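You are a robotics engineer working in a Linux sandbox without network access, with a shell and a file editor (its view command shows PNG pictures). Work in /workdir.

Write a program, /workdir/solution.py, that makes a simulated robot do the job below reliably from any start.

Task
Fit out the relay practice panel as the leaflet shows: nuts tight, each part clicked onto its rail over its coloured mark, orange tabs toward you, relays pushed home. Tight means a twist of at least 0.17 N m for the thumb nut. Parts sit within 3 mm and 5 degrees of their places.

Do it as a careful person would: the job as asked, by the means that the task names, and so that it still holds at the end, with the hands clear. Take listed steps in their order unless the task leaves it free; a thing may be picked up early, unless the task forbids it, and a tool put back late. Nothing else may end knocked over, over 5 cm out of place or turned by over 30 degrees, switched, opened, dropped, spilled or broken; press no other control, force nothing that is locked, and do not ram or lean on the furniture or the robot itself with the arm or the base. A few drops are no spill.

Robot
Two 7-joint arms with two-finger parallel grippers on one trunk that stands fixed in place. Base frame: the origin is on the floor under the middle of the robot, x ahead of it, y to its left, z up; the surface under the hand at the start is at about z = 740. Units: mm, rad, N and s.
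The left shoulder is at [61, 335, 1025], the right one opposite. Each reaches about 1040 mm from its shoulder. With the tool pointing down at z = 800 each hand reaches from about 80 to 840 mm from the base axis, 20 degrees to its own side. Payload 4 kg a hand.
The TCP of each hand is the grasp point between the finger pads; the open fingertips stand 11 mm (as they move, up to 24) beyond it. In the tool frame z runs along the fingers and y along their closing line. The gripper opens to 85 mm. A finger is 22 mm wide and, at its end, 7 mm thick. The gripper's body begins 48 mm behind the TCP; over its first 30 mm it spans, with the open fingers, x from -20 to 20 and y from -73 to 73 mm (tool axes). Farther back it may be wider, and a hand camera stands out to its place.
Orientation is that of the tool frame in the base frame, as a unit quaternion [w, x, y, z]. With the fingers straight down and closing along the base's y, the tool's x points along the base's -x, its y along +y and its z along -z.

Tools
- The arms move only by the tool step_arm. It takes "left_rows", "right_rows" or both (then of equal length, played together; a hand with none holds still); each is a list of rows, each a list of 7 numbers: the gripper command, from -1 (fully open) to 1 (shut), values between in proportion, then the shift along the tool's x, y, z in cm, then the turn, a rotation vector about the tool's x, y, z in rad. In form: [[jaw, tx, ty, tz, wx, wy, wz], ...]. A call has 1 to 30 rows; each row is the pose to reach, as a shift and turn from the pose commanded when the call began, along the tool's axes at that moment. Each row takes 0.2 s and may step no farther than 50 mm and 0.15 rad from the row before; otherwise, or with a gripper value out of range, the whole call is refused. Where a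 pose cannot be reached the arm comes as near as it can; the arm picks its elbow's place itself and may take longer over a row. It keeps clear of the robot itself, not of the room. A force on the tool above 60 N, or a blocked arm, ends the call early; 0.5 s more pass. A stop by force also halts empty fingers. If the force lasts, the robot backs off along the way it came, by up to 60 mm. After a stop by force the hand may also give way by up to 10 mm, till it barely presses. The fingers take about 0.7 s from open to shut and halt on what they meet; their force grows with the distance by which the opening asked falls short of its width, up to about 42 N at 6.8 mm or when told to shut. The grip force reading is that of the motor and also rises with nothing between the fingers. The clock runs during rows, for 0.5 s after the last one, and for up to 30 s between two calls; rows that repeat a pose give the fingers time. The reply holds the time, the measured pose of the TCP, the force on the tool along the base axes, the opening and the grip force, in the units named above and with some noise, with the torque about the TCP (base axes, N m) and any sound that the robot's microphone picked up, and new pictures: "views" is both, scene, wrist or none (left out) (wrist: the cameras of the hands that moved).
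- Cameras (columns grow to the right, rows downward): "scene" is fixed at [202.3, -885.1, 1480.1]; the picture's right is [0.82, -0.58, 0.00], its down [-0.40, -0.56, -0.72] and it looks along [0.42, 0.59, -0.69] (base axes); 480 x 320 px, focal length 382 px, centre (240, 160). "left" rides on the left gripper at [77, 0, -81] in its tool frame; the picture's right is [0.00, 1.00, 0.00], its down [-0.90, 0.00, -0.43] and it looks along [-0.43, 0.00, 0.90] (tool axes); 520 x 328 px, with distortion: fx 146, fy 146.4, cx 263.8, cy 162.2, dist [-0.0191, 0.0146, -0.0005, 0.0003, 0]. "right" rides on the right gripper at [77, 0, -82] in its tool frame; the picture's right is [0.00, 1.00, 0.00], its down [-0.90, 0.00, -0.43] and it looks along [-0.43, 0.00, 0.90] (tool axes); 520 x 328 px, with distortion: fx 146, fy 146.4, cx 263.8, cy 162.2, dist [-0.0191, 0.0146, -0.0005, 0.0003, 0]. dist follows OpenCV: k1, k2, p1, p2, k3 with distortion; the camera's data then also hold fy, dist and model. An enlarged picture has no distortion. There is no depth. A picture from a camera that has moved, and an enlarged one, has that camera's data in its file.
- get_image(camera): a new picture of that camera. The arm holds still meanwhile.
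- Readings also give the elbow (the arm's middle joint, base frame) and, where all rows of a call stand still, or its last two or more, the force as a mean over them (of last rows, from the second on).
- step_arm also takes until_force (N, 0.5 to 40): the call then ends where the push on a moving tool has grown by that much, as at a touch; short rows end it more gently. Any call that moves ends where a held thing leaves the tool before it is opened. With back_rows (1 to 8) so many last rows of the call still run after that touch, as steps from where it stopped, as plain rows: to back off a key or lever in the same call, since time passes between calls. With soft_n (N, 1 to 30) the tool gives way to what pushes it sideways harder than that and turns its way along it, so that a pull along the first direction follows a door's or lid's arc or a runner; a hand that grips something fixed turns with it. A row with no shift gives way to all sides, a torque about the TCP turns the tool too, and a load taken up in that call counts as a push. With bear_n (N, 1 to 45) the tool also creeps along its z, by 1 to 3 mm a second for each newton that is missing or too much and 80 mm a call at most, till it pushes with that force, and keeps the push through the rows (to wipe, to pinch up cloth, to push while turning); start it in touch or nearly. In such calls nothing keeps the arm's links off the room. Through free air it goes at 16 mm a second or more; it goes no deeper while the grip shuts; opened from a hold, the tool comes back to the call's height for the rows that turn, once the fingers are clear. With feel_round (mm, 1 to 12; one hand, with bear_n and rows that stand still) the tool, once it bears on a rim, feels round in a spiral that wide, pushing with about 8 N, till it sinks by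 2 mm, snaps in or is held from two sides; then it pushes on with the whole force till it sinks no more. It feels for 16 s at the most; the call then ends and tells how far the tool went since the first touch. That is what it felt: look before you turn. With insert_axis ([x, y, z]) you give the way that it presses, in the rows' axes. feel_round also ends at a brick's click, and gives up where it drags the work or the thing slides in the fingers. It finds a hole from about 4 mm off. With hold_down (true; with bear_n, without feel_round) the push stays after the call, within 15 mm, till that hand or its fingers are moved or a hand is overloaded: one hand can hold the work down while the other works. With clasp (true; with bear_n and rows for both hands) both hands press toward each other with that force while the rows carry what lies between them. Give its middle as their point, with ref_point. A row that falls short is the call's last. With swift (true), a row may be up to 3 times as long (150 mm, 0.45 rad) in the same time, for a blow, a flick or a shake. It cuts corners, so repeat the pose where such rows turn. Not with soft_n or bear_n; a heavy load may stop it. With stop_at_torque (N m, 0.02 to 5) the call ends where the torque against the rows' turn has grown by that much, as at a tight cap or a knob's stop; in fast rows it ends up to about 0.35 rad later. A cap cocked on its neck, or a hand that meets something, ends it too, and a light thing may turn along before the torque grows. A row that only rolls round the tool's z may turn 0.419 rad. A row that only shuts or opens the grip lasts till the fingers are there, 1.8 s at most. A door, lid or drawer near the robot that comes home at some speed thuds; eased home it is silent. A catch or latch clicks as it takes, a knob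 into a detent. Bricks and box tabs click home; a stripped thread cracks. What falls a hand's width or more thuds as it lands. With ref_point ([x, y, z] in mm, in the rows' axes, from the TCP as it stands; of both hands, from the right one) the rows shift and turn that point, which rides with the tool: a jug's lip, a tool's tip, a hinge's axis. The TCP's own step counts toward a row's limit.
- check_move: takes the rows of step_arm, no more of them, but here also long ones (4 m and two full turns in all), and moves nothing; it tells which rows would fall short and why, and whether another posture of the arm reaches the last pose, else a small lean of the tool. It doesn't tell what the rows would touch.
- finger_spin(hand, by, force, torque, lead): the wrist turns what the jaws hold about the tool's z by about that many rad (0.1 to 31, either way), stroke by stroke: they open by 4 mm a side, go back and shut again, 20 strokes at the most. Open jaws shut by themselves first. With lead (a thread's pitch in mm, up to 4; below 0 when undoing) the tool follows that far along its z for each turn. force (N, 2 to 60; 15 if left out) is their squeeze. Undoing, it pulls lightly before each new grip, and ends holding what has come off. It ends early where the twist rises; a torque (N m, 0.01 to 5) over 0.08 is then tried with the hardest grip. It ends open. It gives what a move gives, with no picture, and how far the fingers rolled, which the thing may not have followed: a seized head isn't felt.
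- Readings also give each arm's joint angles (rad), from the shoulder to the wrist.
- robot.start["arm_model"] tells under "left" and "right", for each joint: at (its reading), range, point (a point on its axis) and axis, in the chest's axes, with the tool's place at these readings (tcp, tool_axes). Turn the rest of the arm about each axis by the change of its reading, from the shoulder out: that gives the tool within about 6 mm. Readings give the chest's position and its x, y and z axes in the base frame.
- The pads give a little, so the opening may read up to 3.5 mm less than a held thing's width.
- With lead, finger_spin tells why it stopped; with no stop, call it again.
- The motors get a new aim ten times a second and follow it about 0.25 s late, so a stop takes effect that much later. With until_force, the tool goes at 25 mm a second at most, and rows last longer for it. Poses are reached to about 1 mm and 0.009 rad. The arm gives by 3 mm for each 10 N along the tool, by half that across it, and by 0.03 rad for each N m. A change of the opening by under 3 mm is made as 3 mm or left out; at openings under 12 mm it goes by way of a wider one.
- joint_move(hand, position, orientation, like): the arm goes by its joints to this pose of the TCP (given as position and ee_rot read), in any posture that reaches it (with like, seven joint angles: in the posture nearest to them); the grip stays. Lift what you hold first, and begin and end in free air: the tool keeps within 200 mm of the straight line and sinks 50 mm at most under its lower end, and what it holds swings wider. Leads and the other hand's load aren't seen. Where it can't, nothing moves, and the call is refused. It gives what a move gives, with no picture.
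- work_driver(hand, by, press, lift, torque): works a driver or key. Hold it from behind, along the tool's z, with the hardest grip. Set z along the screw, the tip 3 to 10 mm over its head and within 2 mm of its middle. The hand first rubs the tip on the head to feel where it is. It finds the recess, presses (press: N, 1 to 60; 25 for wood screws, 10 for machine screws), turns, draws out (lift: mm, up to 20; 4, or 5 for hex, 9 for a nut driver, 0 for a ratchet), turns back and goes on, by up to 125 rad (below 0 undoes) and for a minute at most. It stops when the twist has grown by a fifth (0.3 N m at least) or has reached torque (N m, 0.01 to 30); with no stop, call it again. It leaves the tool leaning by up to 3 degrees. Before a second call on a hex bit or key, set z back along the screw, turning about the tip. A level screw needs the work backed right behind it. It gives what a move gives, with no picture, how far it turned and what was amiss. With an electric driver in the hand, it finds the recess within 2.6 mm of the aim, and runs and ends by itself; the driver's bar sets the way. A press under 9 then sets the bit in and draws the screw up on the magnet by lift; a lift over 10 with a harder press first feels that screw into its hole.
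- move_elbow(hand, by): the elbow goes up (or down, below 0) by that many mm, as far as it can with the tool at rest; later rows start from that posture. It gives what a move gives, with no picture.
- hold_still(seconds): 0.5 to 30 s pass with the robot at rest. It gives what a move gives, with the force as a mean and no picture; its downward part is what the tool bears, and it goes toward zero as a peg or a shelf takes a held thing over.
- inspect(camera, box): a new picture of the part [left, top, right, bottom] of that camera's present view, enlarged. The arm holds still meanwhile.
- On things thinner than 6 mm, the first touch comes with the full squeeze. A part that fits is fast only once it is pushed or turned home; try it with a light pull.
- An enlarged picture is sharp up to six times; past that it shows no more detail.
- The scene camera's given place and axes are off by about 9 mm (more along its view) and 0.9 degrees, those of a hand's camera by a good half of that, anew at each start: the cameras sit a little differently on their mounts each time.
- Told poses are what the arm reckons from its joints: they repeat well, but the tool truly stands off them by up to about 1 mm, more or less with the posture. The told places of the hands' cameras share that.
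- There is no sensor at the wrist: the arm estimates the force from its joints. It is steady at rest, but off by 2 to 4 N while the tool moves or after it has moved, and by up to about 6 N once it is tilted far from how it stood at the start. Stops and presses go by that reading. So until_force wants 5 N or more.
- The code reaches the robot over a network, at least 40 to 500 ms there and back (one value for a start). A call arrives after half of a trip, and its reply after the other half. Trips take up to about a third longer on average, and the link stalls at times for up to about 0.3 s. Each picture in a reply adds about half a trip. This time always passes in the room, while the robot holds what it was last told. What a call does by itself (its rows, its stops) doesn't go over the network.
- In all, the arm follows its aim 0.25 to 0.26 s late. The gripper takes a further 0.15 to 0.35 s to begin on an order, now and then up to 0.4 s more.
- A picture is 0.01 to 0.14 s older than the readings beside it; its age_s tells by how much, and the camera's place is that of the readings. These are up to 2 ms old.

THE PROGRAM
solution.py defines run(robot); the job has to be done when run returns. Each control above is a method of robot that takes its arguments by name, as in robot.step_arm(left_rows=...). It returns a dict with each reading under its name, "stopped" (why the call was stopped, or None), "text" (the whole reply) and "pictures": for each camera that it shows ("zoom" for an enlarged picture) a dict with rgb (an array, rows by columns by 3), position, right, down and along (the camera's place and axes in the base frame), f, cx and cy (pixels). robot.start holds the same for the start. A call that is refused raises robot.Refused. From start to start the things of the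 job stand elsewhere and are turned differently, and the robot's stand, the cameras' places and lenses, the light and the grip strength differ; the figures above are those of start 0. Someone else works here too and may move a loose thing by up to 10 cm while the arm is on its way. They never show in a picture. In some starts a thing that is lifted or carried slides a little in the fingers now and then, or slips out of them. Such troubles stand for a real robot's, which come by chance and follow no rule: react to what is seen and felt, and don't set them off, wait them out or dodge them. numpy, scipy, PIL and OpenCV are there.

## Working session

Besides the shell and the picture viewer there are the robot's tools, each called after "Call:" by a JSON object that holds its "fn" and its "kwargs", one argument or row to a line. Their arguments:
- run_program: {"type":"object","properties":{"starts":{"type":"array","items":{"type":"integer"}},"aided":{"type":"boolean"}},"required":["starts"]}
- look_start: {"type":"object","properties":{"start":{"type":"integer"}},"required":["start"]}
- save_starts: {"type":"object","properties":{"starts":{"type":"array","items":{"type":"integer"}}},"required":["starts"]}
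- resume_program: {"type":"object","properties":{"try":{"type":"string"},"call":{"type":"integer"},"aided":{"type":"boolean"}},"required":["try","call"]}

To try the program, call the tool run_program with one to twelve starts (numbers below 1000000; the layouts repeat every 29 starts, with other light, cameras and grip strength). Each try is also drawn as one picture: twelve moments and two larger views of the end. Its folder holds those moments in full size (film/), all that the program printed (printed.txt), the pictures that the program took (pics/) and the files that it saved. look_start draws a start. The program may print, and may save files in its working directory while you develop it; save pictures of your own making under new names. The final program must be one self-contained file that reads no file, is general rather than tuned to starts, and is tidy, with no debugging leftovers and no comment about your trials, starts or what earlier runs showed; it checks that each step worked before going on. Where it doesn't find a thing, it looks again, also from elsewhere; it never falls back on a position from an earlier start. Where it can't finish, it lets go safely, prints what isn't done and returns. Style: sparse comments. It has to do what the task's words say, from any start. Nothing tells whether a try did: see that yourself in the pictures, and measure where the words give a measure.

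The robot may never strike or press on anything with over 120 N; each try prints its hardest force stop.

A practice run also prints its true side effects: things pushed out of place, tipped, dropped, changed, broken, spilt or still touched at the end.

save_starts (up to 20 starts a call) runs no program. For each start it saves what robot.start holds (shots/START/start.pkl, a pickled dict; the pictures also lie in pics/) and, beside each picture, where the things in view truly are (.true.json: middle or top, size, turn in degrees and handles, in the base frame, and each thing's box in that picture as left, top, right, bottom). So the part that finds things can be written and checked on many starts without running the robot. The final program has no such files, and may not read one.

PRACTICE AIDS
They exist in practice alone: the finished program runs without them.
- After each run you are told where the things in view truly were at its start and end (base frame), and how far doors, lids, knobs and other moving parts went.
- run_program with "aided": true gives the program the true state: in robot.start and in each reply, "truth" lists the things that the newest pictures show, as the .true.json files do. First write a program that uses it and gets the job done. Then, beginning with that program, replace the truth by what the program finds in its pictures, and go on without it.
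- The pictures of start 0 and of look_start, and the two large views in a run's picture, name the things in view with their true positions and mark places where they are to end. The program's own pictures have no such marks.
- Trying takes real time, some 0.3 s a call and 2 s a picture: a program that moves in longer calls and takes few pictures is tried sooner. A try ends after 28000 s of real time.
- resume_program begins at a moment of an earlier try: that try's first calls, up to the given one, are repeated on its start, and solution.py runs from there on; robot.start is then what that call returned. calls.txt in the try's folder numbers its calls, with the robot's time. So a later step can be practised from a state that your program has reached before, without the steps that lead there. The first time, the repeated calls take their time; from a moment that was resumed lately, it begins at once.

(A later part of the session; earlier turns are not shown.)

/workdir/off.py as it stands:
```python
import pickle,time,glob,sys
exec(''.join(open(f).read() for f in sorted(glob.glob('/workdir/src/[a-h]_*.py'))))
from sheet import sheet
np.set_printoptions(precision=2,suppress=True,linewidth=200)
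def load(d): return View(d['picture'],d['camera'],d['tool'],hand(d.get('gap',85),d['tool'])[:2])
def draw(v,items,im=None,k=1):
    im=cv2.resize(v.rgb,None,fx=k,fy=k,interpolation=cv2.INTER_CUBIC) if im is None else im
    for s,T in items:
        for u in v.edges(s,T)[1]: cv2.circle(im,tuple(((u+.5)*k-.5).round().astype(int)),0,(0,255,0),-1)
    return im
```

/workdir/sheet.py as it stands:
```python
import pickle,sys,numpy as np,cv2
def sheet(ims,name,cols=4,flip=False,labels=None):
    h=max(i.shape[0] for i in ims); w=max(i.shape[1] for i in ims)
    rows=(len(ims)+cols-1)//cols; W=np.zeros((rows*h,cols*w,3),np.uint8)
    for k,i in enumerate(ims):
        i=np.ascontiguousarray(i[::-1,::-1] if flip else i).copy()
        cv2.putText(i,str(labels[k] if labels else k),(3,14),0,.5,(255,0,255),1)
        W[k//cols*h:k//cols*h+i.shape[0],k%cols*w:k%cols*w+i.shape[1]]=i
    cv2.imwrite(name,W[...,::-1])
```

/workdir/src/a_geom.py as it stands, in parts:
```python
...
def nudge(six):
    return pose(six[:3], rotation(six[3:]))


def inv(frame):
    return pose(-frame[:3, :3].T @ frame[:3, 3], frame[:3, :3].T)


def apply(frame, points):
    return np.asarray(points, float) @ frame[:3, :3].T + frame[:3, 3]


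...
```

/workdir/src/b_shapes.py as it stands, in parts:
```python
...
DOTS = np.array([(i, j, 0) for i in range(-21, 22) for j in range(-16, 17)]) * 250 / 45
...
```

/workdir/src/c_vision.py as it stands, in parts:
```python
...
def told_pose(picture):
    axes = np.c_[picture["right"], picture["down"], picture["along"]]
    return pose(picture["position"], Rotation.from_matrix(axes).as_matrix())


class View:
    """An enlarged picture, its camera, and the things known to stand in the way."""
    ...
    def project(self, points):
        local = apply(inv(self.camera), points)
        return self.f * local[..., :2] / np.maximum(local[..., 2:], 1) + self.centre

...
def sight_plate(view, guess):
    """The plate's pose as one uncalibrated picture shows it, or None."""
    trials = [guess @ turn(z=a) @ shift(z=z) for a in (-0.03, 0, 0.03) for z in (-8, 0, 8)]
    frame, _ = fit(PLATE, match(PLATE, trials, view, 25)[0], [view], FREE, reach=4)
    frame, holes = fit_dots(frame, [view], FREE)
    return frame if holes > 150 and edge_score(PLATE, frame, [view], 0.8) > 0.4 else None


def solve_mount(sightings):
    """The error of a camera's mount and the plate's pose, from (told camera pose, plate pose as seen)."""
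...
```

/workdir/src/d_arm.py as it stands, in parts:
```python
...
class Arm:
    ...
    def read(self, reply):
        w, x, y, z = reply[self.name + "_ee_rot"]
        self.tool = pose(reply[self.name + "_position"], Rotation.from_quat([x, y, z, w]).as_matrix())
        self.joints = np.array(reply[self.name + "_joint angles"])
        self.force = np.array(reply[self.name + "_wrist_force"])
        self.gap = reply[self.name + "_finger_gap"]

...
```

```bash
cd /workdir; cat > g6.py <<'E'
exec(open('off.py').read())
D=pickle.load(open(f'runs/008_start0/data.pkl','rb')); C=pickle.load(open('runs/007_start0/cal.pkl','rb'))
T=pickle.load(open('runs/cal0.pkl','rb'))['left_plate']
def peaks(view,G):
    scale=view.scale(G[:3,3]); size = 2 * int(1.5 * scale) + 3
    dark = cv2.morphologyEx(view.rgb.astype(np.float32).mean(2), cv2.MORPH_BLACKHAT, np.ones((size, size)))
    dark = cv2.GaussianBlur(dark, (0, 0), max(1.0, 0.55 * scale))
    v, u = np.array(np.nonzero(((dark == cv2.dilate(dark, np.ones((5, 5)))) & (dark > 12))[1:-1, 1:-1])) + 1
    pk = np.c_[u, v].astype(float)
    for axis, (a, b) in enumerate(((dark[v, u - 1], dark[v, u + 1]), (dark[v - 1, u], dark[v + 1, u]))):
        pk[:, axis] += 0.5 * (a - b) / np.minimum(a + b - 2 * dark[v, u], -1e-6)
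    d,i=cKDTree(pk).query(view.project(apply(G,DOTS))); k=d<.5
    return DOTS[k],pk[i[k]],np.sqrt(np.mean(d[k]**2))
for n in ('left','right'):
    A=[load(c) for m,c in D['cal'] if m==n]; B=[View(c,told_pose(c),None,[]) for c in C if c['arm']==n]
    obs=[]
    for v in A+B:
        G=sight_plate(v,T); obs.append((v,G,*peaks(v,G)))
    print([round(o[4],2) for o in obs[:7]])
    for name,O in (('new',obs[:5]),('old',obs[5:]),('all',obs)):
        E,P,res=solve_mount([(o[0].camera,o[1]) for o in O]); R=(inv(A[0].tool)@A[0].camera)[:3,:3]; print(n,name,'pose',R@E[:3,3],P[:3,3],round(res,2))
        for k in (0,1):
            def f(x):
                out=[]
                for v,G,d,pk,_ in O:
                    l=apply(inv(v.camera@nudge(x[:6]))@T@nudge(x[6:12]),d); out.append((v.f*(l[:,:2]/l[:,2:]*(1+k*x[12:14])+k*x[14:16])+v.centre-pk).ravel())
                return np.concatenate(out)
            s=least_squares(f,np.zeros(16),x_scale='jac'); print('    BA',k,R@s.x[:3],(T@nudge(s.x[6:12]))[:3,3],s.x[12:]*100,'%.3f'%np.std(s.fun))
E
python3 g6.py
```

```text
[np.float64(0.14), np.float64(0.14), np.float64(0.14), np.float64(0.15), np.float64(0.14), np.float64(0.14), np.float64(0.13)]
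left new pose [ 0.94 -0.   -5.9 ] [523.96 -73.84 760.28] 0.38
    BA 0 [ 1.06  0.   -5.87] [523.95 -73.84 760.25] [0. 0. 0. 0.] 0.199
    BA 1 [ 0.82 -0.06 -6.5 ] [523.95 -73.84 760.22] [0.24 0.07 0.   0.2 ] 0.194
left old pose [ 1.6  -0.05 -5.09] [523.85 -73.92 759.96] 0.33
    BA 0 [ 1.56 -0.09 -5.05] [523.85 -73.91 759.9 ] [0. 0. 0. 0.] 0.254
    BA 1 [ 1.27 -0.19 -4.81] [523.85 -73.91 759.93] [-0.13 -0.22 -0.05 -0.09] 0.250
left all pose [ 1.43 -0.04 -5.  ] [523.87 -73.93 759.74] 0.73
    BA 0 [ 2.32 -0.03 -4.37] [523.86 -73.94 759.76] [0. 0. 0. 0.] 0.397
    BA 1 [ 4.12  0.01 -4.62] [523.85 -73.92 759.81] [ 0.34  0.73 -0.04 -0.93] 0.333
[np.float64(0.13), np.float64(0.12), np.float64(0.13), np.float64(0.15), np.float64(0.13), np.float64(0.13), np.float64(0.13)]
right new pose [ 2.04 -5.65 -7.27] [524.42 -73.41 759.94] 0.65
    BA 0 [ 2.27 -5.77 -7.21] [524.42 -73.4  759.91] [0. 0. 0. 0.] 0.153
    BA 1 [ 2.03 -5.81 -7.42] [524.42 -73.4  759.91] [ 0.1  -0.04 -0.02  0.04] 0.144
right old pose [ 2.52 -5.63 -6.71] [524.36 -73.43 759.94] 0.2
    BA 0 [ 2.56 -5.59 -6.73] [524.35 -73.43 759.98] [0. 0. 0. 0.] 0.190
    BA 1 [ 1.91 -5.49 -6.63] [524.35 -73.43 760.01] [-0.14 -0.29  0.07  0.09] 0.183
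right all pose [ 2.36 -5.67 -6.45] [524.37 -73.41 759.55] 0.69
    BA 0 [ 3.19 -5.75 -5.99] [524.35 -73.4  759.69] [0. 0. 0. 0.] 0.353
    BA 1 [ 4.8  -5.84 -5.76] [524.35 -73.41 759.73] [ 0.15  0.54  0.01 -0.95] 0.289
```

```bash
cd /workdir && ls && cat mk.sh && wc -l src/*
```

```text
__pycache__
cal0.pkl
g1.py
g2.py
g3.py
g4.py
g5.py
g6.py
mk.sh
off.py
pics
runs
sheet.py
shots
solution.py
src
start0
tr.py
v
#!/bin/bash
cd /workdir; cat src/[a-h]_*.py "$@" > solution.py; python3 -m py_compile solution.py
   88 src/a_geom.py
  168 src/b_shapes.py
  250 src/c_vision.py
  152 src/d_arm.py
   60 src/dev.py
   30 src/e1.py
   38 src/kin.py
   26 src/t_collect.py
  812 total
```

```bash
cd /workdir && cat src/a_geom.py src/b_shapes.py
```

```text
"""Fits out the relay practice panel. Lengths in mm, poses as 4x4 matrices in the base frame."""
import functools
import itertools

import cv2
import numpy as np
from scipy import ndimage
from scipy.optimize import least_squares
from scipy.spatial import ConvexHull, cKDTree
from scipy.spatial.transform import Rotation

PI = np.pi


class Trouble(Exception):
    """A step did not work."""


# ---------------------------------------------------------------- geometry

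def rotation(vector):
    return cv2.Rodrigues(np.array(vector, float))[0]


def rotvec(matrix):
    return Rotation.from_matrix(matrix).as_rotvec()


def pose(position=(0, 0, 0), axes=np.eye(3)):
    out = np.eye(4)
    out[:3, :3], out[:3, 3] = axes, position
    return out


def shift(x=0.0, y=0.0, z=0.0):
    return pose((x, y, z))


def turn(x=0.0, y=0.0, z=0.0):
    return pose(axes=rotation((x, y, z)))


def nudge(six):
    return pose(six[:3], rotation(six[3:]))


def inv(frame):
    return pose(-frame[:3, :3].T @ frame[:3, 3], frame[:3, :3].T)


def apply(frame, points):
    return np.asarray(points, float) @ frame[:3, :3].T + frame[:3, 3]


def offset(a, b):
    """Shift and rotation vector that lead from a to b, in a's axes."""
    step = inv(a) @ b
    return np.r_[step[:3, 3], rotvec(step[:3, :3])]


def apart(a, b):
    six = offset(a, b)
    return np.linalg.norm(six[:3]), np.linalg.norm(six[3:])


def heading(frame):
    return np.arctan2(frame[1, 0], frame[0, 0])


def wrap(angle):
    return (angle + PI) % (2 * PI) - PI


def unit(vectors):
    return vectors / (np.linalg.norm(vectors, axis=-1, keepdims=True) + 1e-9)


def box(x0, x1, y0, y1, z0, z1):
    return np.array(list(itertools.product((x0, x1), (y0, y1), (z0, z1))), float)


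def ring(radius, z, x=0.0, y=0.0, n=24):
    angles = np.arange(n) * 2 * PI / n
    return np.c_[x + radius * np.cos(angles), y + radius * np.sin(angles), np.full(n, z)]


def rectangle(x, y, half_x, half_y, z):
    return [(x + a * half_x, y + b * half_y, z) for a, b in ((-1, -1), (1, -1), (1, 1), (-1, 1))]


# ---------------------------------------------------------------- shapes

def hull_planes(corners):
    return np.unique(ConvexHull(corners).equations.round(5), axis=0)


def hull_edges(corners):
    hull = ConvexHull(corners)
    for face, neighbours in enumerate(hull.neighbors):
        for k, other in enumerate(neighbours):
            if other > face and hull.equations[face, :3] @ hull.equations[other, :3] < 0.94:
                yield corners[np.delete(hull.simplices[face], k)]


def loop(points):
    points = np.array(points, float)
    return list(zip(points, np.roll(points, -1, axis=0)))


def along_lines(lines, pitch):
    """Points spread along line segments, with their tangents."""
    points, tangents = [np.zeros((0, 3))], [np.zeros((0, 3))]
    for a, b in np.array(lines, float):
        n = max(1, round(np.linalg.norm(b - a) / pitch))
        points.append(a + np.outer((np.arange(n) + 0.5) / n, b - a))
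        tangents.append(np.tile(unit(b - a), (n, 1)))
    return np.vstack(points), np.vstack(tangents)


class Shape:
    """A union of convex solids, with points on its edges and on further visible lines."""

    def __init__(self, solids, lines=(), pitch=2.0):
        planes = [hull_planes(solid) for solid in solids]
        self.planes = np.vstack(planes)
        self.firsts = np.cumsum([0] + [len(p) for p in planes[:-1]])
        self.solids = solids
        self.corners = np.vstack(solids)
        self.middle = (self.corners.min(0) + self.corners.max(0)) / 2
        self.radius = np.linalg.norm(self.corners - self.middle, axis=1).max()
        points, tangents = along_lines([e for solid in solids for e in hull_edges(solid)], pitch)
        u = unit(np.cross(tangents, (0.31, 0.53, 0.79)))
        v = np.cross(tangents, u)
        filled = np.mean([self.distance(points + a * u + b * v) < 0 for a, b, _ in ring(0.3, 0, n=36)], axis=0)
        crease = (abs(filled - 0.5) > 0.04) & (filled < 0.95)
        drawn, drawn_tangents = along_lines(lines, pitch)
        self.points = np.vstack([points[crease], drawn])
        self.tangents = np.vstack([tangents[crease], drawn_tangents])
        self.skin = np.vstack([self.corners, points[::2]])

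    def distance(self, points):
        """A lower bound of the distance to the surface; negative inside."""
        heights = points @ self.planes[:, :3].T + self.planes[:, 3]
        return np.maximum.reduceat(heights, self.firsts, axis=1).min(axis=1)

    def hides(self, eye, points, grow=-0.15):
        near = points @ self.planes[:, :3].T + self.planes[:, 3] - grow
        far = self.planes[:, :3] @ eye + self.planes[:, 3] - grow
        cross = near / (near - far + 1e-9)
        enter = np.where(near > 0, np.where(far > 0, 2, cross), 0)
        leave = np.where((near <= 0) & (far > 0), cross, 1)
        return (np.maximum.reduceat(enter, self.firsts, axis=1)
                < np.minimum.reduceat(leave, self.firsts, axis=1)).any(axis=1)


def clearance(shape, frame, others):
    """The least distance between a shape and a list of (shape, pose), counted up to 30 mm."""
    least = 30.0
    for other, other_frame in others:
        relative = inv(frame) @ other_frame
        if shape.distance(apply(relative, other.middle[None]))[0] < other.radius + least:
            least = min(least, shape.distance(apply(relative, other.skin)).min(),
                        other.distance(apply(inv(relative), shape.skin)).min())
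    return least


def prism(half_x, profile):
    return np.array([(x, y, z) for x in (-half_x, half_x) for y, z in profile], float)


def slab(half_x, half_y, z0, z1):
    return box(-half_x, half_x, -half_y, half_y, z0, z1)


def cylinder(radius, z0, z1, x=0.0, y=0.0):
    return np.vstack([ring(radius, z0, x, y), ring(radius, z1, x, y)])


def both_ends(solid):
    return [solid, solid * (1, -1, 1)]


def feet(half_x, half_y):
    return both_ends(prism(half_x, [(18.2, FOOT), (18.2, 3), (20.5, 0), (half_y, 0), (half_y, FOOT)]))


def base_shape(half_x):
    return Shape(feet(half_x, 37) + [slab(half_x, 37, FOOT, 16.8), slab(half_x, 26.1, 16.8, 26.8),
                                     slab(half_x, 15, 26.8, SOCKET), box(-5, 5, -43, -37, 1.2, 3.6)])


def finger_reach(gap):
    """How far the fingertips stand beyond the TCP."""
    return np.sqrt(57.5 ** 2 - (gap / 2 - 5.7) ** 2) - 33


@functools.lru_cache(None)
def gripper_shape(gap):
    y, z = gap / 2, finger_reach(gap)
    pad = box(-11, 11, y, y + 7.5, z - 38, z)
    finger = prism(11, [(y + 7, z - 16), (y + 12, z - 22), (y + 15, z - 38), (y + 7, z - 38)])
    links = prism(19.5, [(y + 1, z - 38), (y + 15, z - 36), (y + 31.5, z - 47), (62 + y * 0.28, -60),
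                         (68, -95), (7, -95), (5, -72)])
    return Shape(both_ends(pad) + both_ends(finger) + both_ends(links), pitch=4)


def hand(gap, tool):
    return [(gripper_shape(round(gap)), tool), (PALM, tool), (WRIST, tool)]


PALM = Shape([slab(38, 43, -145, -64)], pitch=5)
WRIST = Shape([np.vstack([box(55, 100, -22, 22, -115, -70), box(30, 31, -12, 12, -135, -110)]),
               box(-62, 80, -46, 46, -180, -140), box(-62, -38, -20, 20, -140, -90), slab(46, 46, -350, -180)], pitch=6)

FOOT = 7.7
SOCKET = 28.8
PLATE_TOP = 20.0
STRIP = 5.0
STUD_TOP = 20.0
STUD_X, RAIL_Y = 108.0, 47.5
PIN_ROWS = (-7.0, 0.0, 5.0, 9.0)
PIN_LENGTH = 6.0

# x, y, half width and half length of the coloured marks
MARKS = {
    "circuit breaker": [(-70.9, RAIL_Y, 9, 40)],
    "earth bar": [(66.7, RAIL_Y, 8, 33)],
    "red block": [(-19.8, RAIL_Y, 6, 33)],
    "grey block": [(-6.6, RAIL_Y, 6, 33), (6.6, RAIL_Y, 6, 33)],
    "blue block": [(19.8, RAIL_Y, 6, 33)],
    "narrow black base": [(-68.9, -RAIL_Y, 11.5, 37)],
    "blue base": [(-25.5, -RAIL_Y, 11.5, 37)],
    "wide black base": [(21.2, -RAIL_Y, 15, 37)],
    "grey base": [(68.8, -RAIL_Y, 15, 37)],
}
STUDS = list(itertools.product((-STUD_X, STUD_X), (RAIL_Y, -RAIL_Y)))
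DOTS = np.array([(i, j, 0) for i in range(-21, 22) for j in range(-16, 17)]) * 250 / 45

PLATE = Shape([slab(125, 100, -PLATE_TOP, 0)] + both_ends(box(-118, 118, RAIL_Y - 12, RAIL_Y + 12, 0, STRIP)),
              [line for marks in MARKS.values() for mark in marks for line in loop(rectangle(*mark, 0))], pitch=4)
STUD = Shape([slab(3, 3, 0, STUD_TOP)])
RAIL = Shape([slab(118, 13.5, 0, 1)] + both_ends(box(-118, 118, 12.5, 13.5, 1, 6.5))
             + both_ends(box(-118, 118, 12.5, 17.5, 6.5, 7.5)),
             loop(ring(4, 1, -STUD_X)) + loop(ring(4, 1, STUD_X))
             + [line for x in range(-75, 76, 25) for line in loop(
                 [(x + a + 6.5 * np.sign(a), b, 1) for a, b, _ in apply(turn(z=PI / 10 + 0.01), ring(2.5, 0, n=10))])],
             pitch=5)
NUT = Shape([cylinder(6, 0, 8), cylinder(11.8, 8, 17.6)], loop(ring(3.1, 18, n=16)))
BREAKER = Shape(feet(9, 40) + [slab(9, 40, FOOT, 50), slab(9, 22.5, 50, 67), box(-5.5, 5.5, -15, -6, 67, 76.5)],
                loop(rectangle(0, 15.5, 8, 3.5, 67)) + loop(ring(4.3, 50, y=31, n=12)) + loop(ring(4.3, 50, y=-31, n=12)))
EARTH_BAR = Shape(feet(8, 28) + [slab(8, 28, FOOT, 25.7), slab(4.5, 26, 25.7, 36)])
BLOCK = Shape(feet(6, 25) + [prism(6, [(s * y, z) for s in (-1, 1) for y, z in ((25, FOOT), (25, 34), (17, 45.8))])])
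NARROW_BASE, WIDE_BASE = base_shape(11.5), base_shape(15)
RELAY = Shape([slab(10.75, 14, 0, 36)], pitch=1.5)
CLEAR_RELAY = Shape(RELAY.solids, loop(rectangle(0, 0, 10.75, 14, 6)), pitch=1.5)
TIMER = Shape([slab(10.75, 14, 0, 46), cylinder(8, 46, 50, y=-4)], pitch=1.5)
```

```bash
cd /workdir && cat src/c_vision.py src/d_arm.py src/t_collect.py
```

```text
# ---------------------------------------------------------------- pictures

def sample(image, pixels):
    pixels = np.asarray(pixels, np.float32)
    grid = pixels if pixels.ndim == 3 else pixels[None]
    values = cv2.remap(image, grid, None, cv2.INTER_LINEAR)
    return values if pixels.ndim == 3 else values[0]


def gradients(image):
    smooth = cv2.GaussianBlur(image.astype(np.float32), (0, 0), 0.7)
    return [cv2.Sobel(smooth, cv2.CV_32F, 1 - k, k, scale=1 / 8) for k in (0, 1)]


def told_pose(picture):
    axes = np.c_[picture["right"], picture["down"], picture["along"]]
    return pose(picture["position"], Rotation.from_matrix(axes).as_matrix())


class View:
    """An enlarged picture, its camera, and the things known to stand in the way."""

    def __init__(self, picture, camera, tool, blockers):
        self.rgb = picture["rgb"]
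        self.f = picture["f"]
        self.centre = np.array([picture["cx"], picture["cy"]]) - 0.5
        self.size = np.array(self.rgb.shape[1::-1])
        self.camera, self.tool, self.blockers = camera, tool, list(blockers)

    def gradients(self):
        return gradients(self.rgb)

    def project(self, points):
        local = apply(inv(self.camera), points)
        return self.f * local[..., :2] / np.maximum(local[..., 2:], 1) + self.centre

    def ground(self, pixels, z):
        flat = (np.asarray(pixels, float) - self.centre) / self.f
        rays = flat @ self.camera[:3, :2].T + self.camera[:3, 2]
        return self.camera[:3, 3] + rays * (z - self.camera[2, 3]) / np.minimum(rays[..., 2:], -1e-3)

    def flatten(self, points, z):
        """Where points appear on the level z."""
        eye = self.camera[:3, 3]
        return (eye + (points - eye) * (z - eye[2]) / (points[..., 2:] - eye[2]))[..., :2]

    def covers(self, pixels):
        return ((pixels > 2) & (pixels < self.size - 3)).all(axis=-1)

    def scale(self, point):
        """Pixels for each mm at that point."""
        return self.f / max(apply(inv(self.camera), point)[2], 20)

    def shows(self, points):
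        seen = self.covers(self.project(points))
        for shape, frame in self.blockers:
            back = inv(frame)
            seen[seen] = ~shape.hides(apply(back, self.camera[:3, 3]), apply(back, points[seen]), grow=0.5)
        return seen

    def edges(self, shape, frame, step=1, blocked=True):
        """The visible edge points of a shape: place, pixel and normal in the picture."""
        points, tangents = shape.points[::step], shape.tangents[::step]
        seen = ~shape.hides(apply(inv(frame), self.camera[:3, 3]), points)
        if blocked:
            seen[seen] = self.shows(apply(frame, points[seen]))
        places = apply(frame, points[seen])
        pixels = self.project(places)
        run = unit(self.project(apply(frame, points[seen] + tangents[seen])) - pixels)
        return places, pixels, run[:, ::-1] * (1, -1)

    def nearest_edges(self, pixels, normals, reach):
        """Distance along each normal to the likeliest edge, and its weight."""
        steps = np.arange(-np.ceil(reach) - 1, np.ceil(reach) + 2)
        probes = pixels[:, None] + steps[:, None] * normals[:, None]
        gx, gy = (sample(g, probes) for g in self.gradients)
        nx, ny = normals[:, 0, None, None], normals[:, 1, None, None]
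        across = np.linalg.norm(gx * nx + gy * ny, axis=2)
        sharp = np.maximum(across - 1.5 * np.linalg.norm(gx * ny - gy * nx, axis=2), 0)[:, 1:-1]
        left, mid, right = across[:, :-2], across[:, 1:-1], across[:, 2:]
        weight = ((mid >= left) & (mid > right)) * sharp ** 2 / (sharp ** 2 + 25)
        where = steps[1:-1] + 0.5 * (left - right) / np.minimum(left + right - 2 * mid, -1e-6)
        best = np.argmax(weight * sharp ** 0.2 * np.exp(-(steps[1:-1] / reach) ** 2), axis=1)
        rows = np.arange(len(pixels))
        return np.clip(where[rows, best], steps[0], steps[-1]), weight[rows, best]

    def outline(self, shape, frame):
        mask = np.zeros(self.rgb.shape[:2], np.uint8)
        for solid in shape.solids:
            corners = apply(frame, solid)
            if apply(inv(self.camera), corners)[:, 2].min() > 5:
                cv2.fillConvexPoly(mask, cv2.convexHull(self.project(corners).round().astype(np.int32)), 1)
        return mask


def edge_score(shape, frame, views, within=0.45):
    """The share of a shape's visible edges that the pictures confirm."""
    votes = []
    for view in views:
        _, pixels, normals = view.edges(shape, frame)
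        if len(pixels):
            slack = max(1.0, within * view.scale(frame[:3, 3]))
            miss, weight = view.nearest_edges(pixels, normals, slack)
            votes.extend(weight * np.exp(-(miss / slack) ** 4))
    return np.sum(votes) / max(len(votes), 25)


ON_TABLE = (20, 20, 0.01, 1e-4, 1e-4, 0.5)
FREE = (20, 20, 20, 0.2, 0.2, 0.2)


def fit(shape, guess, views, spread=ON_TABLE, axes=np.eye(3), reach=3.0):
    """Moves a shape onto the edges in the pictures. spread: how freely it shifts and turns in axes."""
    pivot = pose(apply(guess, shape.middle), axes)
    frame, total = guess, np.zeros(6)
    prior = np.diag(1 / np.square(spread))
    for span in np.geomspace(reach, 0.4, 7):
        rows, misses, weights, limits = [], [], [], []
        for view in views:
            places, pixels, normals = view.edges(shape, frame)
            if len(places) < 5:
                continue
            limit = max(1.5, span * view.scale(pivot[:3, 3]))
            miss, weight = view.nearest_edges(pixels, normals, limit)
            push = np.stack([((view.project(places + 0.1 * a) - pixels) * normals).sum(1) * 10 for a in axes.T], 1)
            rows.append(np.c_[push, np.cross(apply(inv(pivot), places), push)])
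            misses.append(miss)
            weights.append(weight)
            limits.append(np.full(len(miss), limit))
        if not rows:
            return guess, 0.0
        rows, misses, weights, limits = map(np.concatenate, (rows, misses, weights, limits))
        step = np.zeros(6)
        for soft in (1.0, 0.5, 0.35, 0.35):
            weighted = rows.T * weights / (1 + ((misses - rows @ step) / (soft * limits)) ** 2) ** 2
            step = np.linalg.solve(weighted @ rows + prior, weighted @ misses - prior @ total)
        total += step
        frame = pivot @ nudge(total) @ inv(pivot) @ guess
    return frame, edge_score(shape, frame, views)


def edge_field(view, middle, half, cell):
    """Edges seen from above on a grid round middle, as vectors at twice the angle of their normal."""
    steps = (np.arange(4 * half + 2) - 2 * half - 0.5) * cell / 2
    pixels = view.project(middle + np.dstack(np.broadcast_arrays(steps[None], steps[:, None], 0)))
    gx, gy = gradients(sample(view.rgb, pixels))
    field = np.dstack([(gx * gx - gy * gy).sum(2), 2 * (gx * gy).sum(2)])
    field /= np.linalg.norm(field, axis=2, keepdims=True) + 50
    field *= cv2.erode(view.covers(pixels).astype(np.uint8), np.ones((5, 5)))[..., None]
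    return cv2.resize(cv2.GaussianBlur(field, (0, 0), 1.6), (2 * half + 1,) * 2, interpolation=cv2.INTER_AREA)


def match(shape, frames, view, radius, keep=3):
    """Slides each trial pose level by up to radius; returns those that lie best on the edges."""
    middle = apply(frames[0], shape.middle)
    middle[2] = (middle[2] + 2 * apply(frames[0], shape.corners)[:, 2].max()) / 3
    cell = max(1.0, shape.radius / 60)
    slide, half = int(radius / cell) + 1, int(1.4 * shape.radius / cell) + 3
    field = edge_field(view, middle, half + slide, cell)
    step = 1 + len(shape.points) // 300
    points, tangents = shape.points[::step], shape.tangents[::step]
    found = []
    for frame in frames:
        seen = ~shape.hides(apply(inv(frame), view.camera[:3, 3]), points)
        flat = view.flatten(apply(frame, points[seen]), middle[2])
        run = unit(view.flatten(apply(frame, (points + tangents)[seen]), middle[2]) - flat)
        u, v = np.clip(((flat - middle[:2]) / cell + half).round().astype(int), 0, 2 * half).T
        template = np.zeros((2 * half + 1, 2 * half + 1, 2), np.float32)
        template[v, u] = np.c_[run[:, 1] ** 2 - run[:, 0] ** 2, -2 * run[:, 0] * run[:, 1]]
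        _, score, _, place = cv2.minMaxLoc(cv2.matchTemplate(field, template, cv2.TM_CCORR))
        moved = shift(*(np.array(place) - slide) * cell)
        found.append((score / (np.count_nonzero(template.any(axis=2)) + 1), moved @ frame))
    best = []
    for _, frame in sorted(found, key=lambda item: -item[0]):
        if len(best) < keep and all(apart(frame, other)[1] > 0.3 or apart(frame, other)[0] > 12 for other in best):
            best.append(frame)
    return best


def all_headings(shape, rest, place, level, full=2 * PI):
    """A shape that rests as given on a level, with its middle over place, turned every way."""
    middle = apply(rest, shape.middle)
    lying = shift(-middle[0], -middle[1], -apply(rest, shape.corners)[:, 2].min()) @ rest
    return [shift(place[0], place[1], level) @ turn(z=a) @ lying for a in np.arange(0, full, PI / 40)]


def fit_dots(guess, views, spread):
    """Refines the plate's pose on its perforation; also returns how many holes agree."""
    seen = []
    for view in views:
        scale = view.scale(view.ground(view.size / 2, guess[2, 3]))
        size = 2 * int(1.5 * scale) + 3
        dark = cv2.morphologyEx(view.rgb.astype(np.float32).mean(2), cv2.MORPH_BLACKHAT, np.ones((size, size)))
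        dark = cv2.GaussianBlur(dark, (0, 0), max(1.0, 0.55 * scale))
        v, u = np.array(np.nonzero(((dark == cv2.dilate(dark, np.ones((5, 5)))) & (dark > 12))[1:-1, 1:-1])) + 1
        peaks = np.c_[u, v].astype(float)
        for axis, (a, b) in enumerate(((dark[v, u - 1], dark[v, u + 1]), (dark[v - 1, u], dark[v + 1, u]))):
            peaks[:, axis] += 0.5 * (a - b) / np.minimum(a + b - 2 * dark[v, u], -1e-6)
        dots = DOTS[~PLATE.hides(apply(inv(guess), view.camera[:3, 3]), DOTS + (0, 0, 0.1))]
        dots = dots[view.shows(apply(guess, dots))]
        if len(peaks) and len(dots):
            seen.append((view, scale, dots, cKDTree(peaks)))
    six, count = np.zeros(6), 0
    for limit in (1.6, 0.7, 0.3):
        pairs = []
        for view, scale, dots, tree in seen:
            gap, index = tree.query(view.project(apply(guess @ nudge(six), dots)))
            pairs.append((view, dots[gap < limit * scale], tree.data[index[gap < limit * scale]]))
        count = sum(len(dots) for _, dots, _ in pairs)
        if count < 12:
            return guess, 0

        def misses(x):
            off = [(view.project(apply(guess @ nudge(x), dots)) - peaks).ravel() for view, dots, peaks in pairs]
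            off = np.concatenate(off)
            return np.r_[off / (1 + (off / 0.5) ** 2) ** 0.25, 0.3 * x / spread]

        six = least_squares(misses, six, x_scale=[1, 1, 1, 0.01, 0.01, 0.01]).x
    return guess @ nudge(six), count


def search_plate(view, place, level, radius):
    trials = match(PLATE, all_headings(PLATE, np.eye(4), place, level), view, radius, keep=2)
    trials += [frame @ turn(z=PI) for frame in trials]
    return max((fit(PLATE, frame, [view], (20, 20, 5, 0.01, 0.01, 0.2), reach=5) for frame in trials),
               key=lambda result: result[1])


def sight_plate(view, guess):
    """The plate's pose as one uncalibrated picture shows it, or None."""
    trials = [guess @ turn(z=a) @ shift(z=z) for a in (-0.03, 0, 0.03) for z in (-8, 0, 8)]
    frame, _ = fit(PLATE, match(PLATE, trials, view, 25)[0], [view], FREE, reach=4)
    frame, holes = fit_dots(frame, [view], FREE)
    return frame if holes > 150 and edge_score(PLATE, frame, [view], 0.8) > 0.4 else None


def solve_mount(sightings):
    """The error of a camera's mount and the plate's pose, from (told camera pose, plate pose as seen)."""
    first = sightings[0][1]

    def misses(x):
        return np.concatenate([offset(first @ nudge(x[6:]), camera @ nudge(x[:6]) @ inv(camera) @ plate)
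                               * (1, 1, 1, 200, 200, 200) for camera, plate in sightings]
                              + [x[:6] * (0.015, 0.015, 0.015, 8, 8, 8)])

    result = least_squares(misses, np.zeros(12), loss="soft_l1", f_scale=0.3)
    return nudge(result.x[:6]), first @ nudge(result.x[6:]), abs(result.fun[:-6]).max()


# ---------------------------------------------------------------- arms

DOWN = turn(y=PI)
OPEN = 85.0


def floats(values):
    return [float(v) for v in values]


class Chain:
    """Kinematics of one arm."""

    def __init__(self, start, name):
        model = start["arm_model"][name]
        chest = pose(start["chest position"], np.array(start["chest axes"]).T)
        self.zero = np.array(model["at"])
        self.low, self.high = np.array(model["range"]).T
        self.points = apply(chest, model["point"])
        self.axes = unit(np.array(model["axis"]) @ chest[:3, :3].T)
        self.tool = chest @ pose(model["tcp"], np.array(model["tool_axes"]).T)
        self.shoulder = self.points[1]
        self.wrist = apply(inv(self.tool), self.points[5])
        self.length = np.linalg.norm(np.diff(self.points[1::2], axis=0), axis=1).sum()

    def forward(self, joints):
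        frame, points, axes = np.eye(4), np.zeros((7, 3)), np.zeros((7, 3))
        for i, (point, axis) in enumerate(zip(self.points, self.axes)):
            points[i], axes[i] = frame[:3, :3] @ point + frame[:3, 3], frame[:3, :3] @ axis
            frame[:3, :3] = frame[:3, :3] @ rotation(axis * (joints[i] - self.zero[i]))
            frame[:3, 3] = points[i] - frame[:3, :3] @ point
        return frame @ self.tool, points, axes

    def spans(self, target):
        return 260 < np.linalg.norm(apply(target, self.wrist) - self.shoulder) < self.length - 12

    def descend(self, target, joints, elbow):
        joints = np.array(joints, float)
        for _ in range(40):
            tool, points, axes = self.forward(joints)
            miss = np.r_[(target - tool)[:3, 3] / 400, rotvec(target[:3, :3] @ tool[:3, :3].T), elbow - joints[2]]
            if abs(miss).max() < 1e-3:
                return wrap(joints)
            slope = np.vstack([np.cross(axes, tool[:3, 3] - points).T / 400, axes.T, np.eye(7)[2]])
            step = np.linalg.solve(slope.T @ slope + 1e-3 * np.eye(7), slope.T @ miss)
            joints += step * min(1, 0.6 / (abs(step[:6]).max() + 1e-9))
            joints[3] = max(joints[3], 0.15)
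        return None

    def solve(self, target):
        """Joint angles for a tool pose with the elbow up and room at every joint, or None."""
        if not self.spans(target):
            return None
        for elbow in (-0.5, -0.9, -0.1, -1.3, 0.3):
            joints = self.descend(target, (0, 0.7, elbow, 1.4, 0.3, 1.1, 0), elbow)
            if joints is None:
                continue
            flipped = wrap(joints * (1, 1, 1, 1, 1, -1, 1) + (0, 0, 0, 0, PI, 0, PI))
            joints = flipped if joints[5] < 0 else joints
            room = np.minimum(joints - self.low, self.high - joints)
            if (room > (0.15, 0.15, 0.15, 0.08, 0.2, 0.08, 0.15)).all() and joints[5] > 0.25 and joints[1] < 1.45:
                return joints
        return None


class Arm:
    """One arm with its gripper and camera."""

    def __init__(self, robot, name):
        self.robot, self.name = robot, name
        self.side = 1 if name == "left" else -1
        self.chain = Chain(robot.start, name)
        self.read(robot.start)
        self.aim = self.tool
        self.asked = OPEN
        self.lens = robot.start["pictures"][name]
        self.mount = inv(self.tool) @ told_pose(self.lens)
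        self.mount_error = np.eye(4)
        self.load = None
        self.in_hand = None

    def read(self, reply):
        w, x, y, z = reply[self.name + "_ee_rot"]
        self.tool = pose(reply[self.name + "_position"], Rotation.from_quat([x, y, z, w]).as_matrix())
        self.joints = np.array(reply[self.name + "_joint angles"])
        self.force = np.array(reply[self.name + "_wrist_force"])
        self.gap = reply[self.name + "_finger_gap"]

    def call(self, control, **arguments):
        try:
            reply = getattr(self.robot, control)(**arguments)
        except self.robot.Refused as refusal:
            raise Trouble(f"{control} was refused: {refusal}") from refusal
        if self.name + "_position" in reply:
            self.read(reply)
        return reply

    def rest(self, seconds=0.5):
        return self.call("hold_still", seconds=seconds)

    def play(self, poses, **options):
        jaw = 1 - 2 * self.asked / OPEN
        for first in range(0, len(poses), 30):
            batch = poses[first:first + 30]
            rows = [floats([jaw, *offset(self.aim, p) / (10, 10, 10, 1, 1, 1)]) for p in batch]
            reply = self.call("step_arm", **{self.name + "_rows": rows}, **options)
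            short = "out of reach" in reply["text"]
            self.aim = self.tool if reply["stopped"] or short or "bear_n" in options else batch[-1]
            if short and apart(self.tool, batch[-1])[0] > 3 and not reply["stopped"]:
                raise Trouble(f"the {self.name} arm fell short")
            if reply["stopped"]:
                break
        return reply

    def glide(self, target, speed=100.0, settle=0, **options):
        """Moves the tool in a straight line."""
        six = offset(self.aim, target)
        n = int(max(np.linalg.norm(six[:3]) / (0.2 * speed), np.linalg.norm(six[3:]) / 0.12)) + 1
        return self.play([self.aim @ nudge(six * (k + 1) / n) for k in range(n)] + [target] * settle, **options)

    def swing(self, target, joints):
        x, y, z, w = Rotation.from_matrix(target[:3, :3]).as_quat()
        reply = self.call("joint_move", hand=self.name, position=floats(target[:3, 3]),
                          orientation=floats((w, x, y, z)), like=floats(joints))
        self.aim = self.tool if reply["stopped"] else target
        return reply

    def set_gap(self, gap):
        self.asked = float(np.clip(gap, 0, OPEN))
        return self.play([self.aim] * 2)

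    def look(self, point, radius, blockers=()):
        """An enlarged picture that shows radius mm around a point."""
        local = apply(inv(self.tool @ self.mount @ self.mount_error), point)
        depth = max(local[2], 30)
        size = np.array(self.lens["rgb"].shape[1::-1])
        high = np.clip(self.lens["f"] * radius * np.linalg.norm(local) / depth ** 2, size[1] / 12, size[1] / 2.1)
        half = size / size[1] * high
        middle = np.clip(self.lens["f"] * local[:2] / depth + (self.lens["cx"], self.lens["cy"]), half, size - half)
        reply = self.call("inspect", camera=self.name, box=floats([*(middle - half), *(middle + half)]))
        picture = reply["pictures"]["zoom"]
        told = told_pose(picture)
        tool = told @ inv(self.mount)
        return View(picture, told @ self.mount_error, tool, [*hand(self.gap, tool)[:2], *blockers])

    def viewpoint(self, point, distance, yaw, lean=0.0, off_axis=0.0):
        """The tool pose, leaning forward by lean, that sees a point off_axis above the picture's middle."""
        axes = turn(z=yaw) @ turn(y=-lean) @ DOWN
        sight = distance * np.array([0, -np.sin(off_axis), np.cos(off_axis)])
        return pose(point - apply(axes @ self.mount, sight)) @ axes
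import pickle,time
def dump(v): return dict(picture=dict(rgb=v.rgb,f=v.f,cx=v.centre[0]+.5,cy=v.centre[1]+.5),camera=v.camera,tool=v.tool)
def run(robot):
    t0=time.time()
    arms=[Arm(robot,'left'),Arm(robot,'right')]
    out={'wide':[],'survey':[],'cal':[],'truth':robot.start['truth']}
    C=np.array([t for t in robot.start['truth'] if 'plate' in t['name']][0]['centre'])
    def go(a,T):
        q=a.chain.solve(T)
        if q is None: print('no ik',a.name,T[:3,3]); return False
        a.swing(T,q); return True
    home=lambda a: shift(400,a.side*400,1060)@turn(z=a.side*1.5)@DOWN
    for a in sorted(arms,key=lambda a:-a.side*a.tool[1,3]): go(a,home(a))
    for a in arms:
        for y in (600,450,300,150,0)[:5 if a.side<0 else 4]:
            if go(a,a.viewpoint([530,a.side*y,740],390,a.side*PI/2,0.15,.3)):
                for x in (350,530,710): out['survey'].append((a.name,dump(a.look([x,a.side*y,740],120))))
                if y==150: out['wide'].append((a.name,dump(a.look([530,0,740],300))))
        for k,(yaw,lean) in enumerate(((0.2,0),(0.2,.5),(1.3,.45),(2.3,0),(3.4,0))):
            T=a.viewpoint(C,250,a.side*yaw,lean,.44-lean*.6)
            for lean2 in (lean,lean-.15,lean-.3):
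                T=a.viewpoint(C,250,a.side*yaw,lean2*(1 if k!=2 else -1),.3)
                if a.chain.solve(T) is not None: break
            if go(a,T): a.rest(); v=a.look(C,105); out['cal'].append((a.name,dict(dump(v),read=a.tool)))
        go(a,home(a))
    pickle.dump(out,open('data.pkl','wb')); print(time.time()-t0)
```

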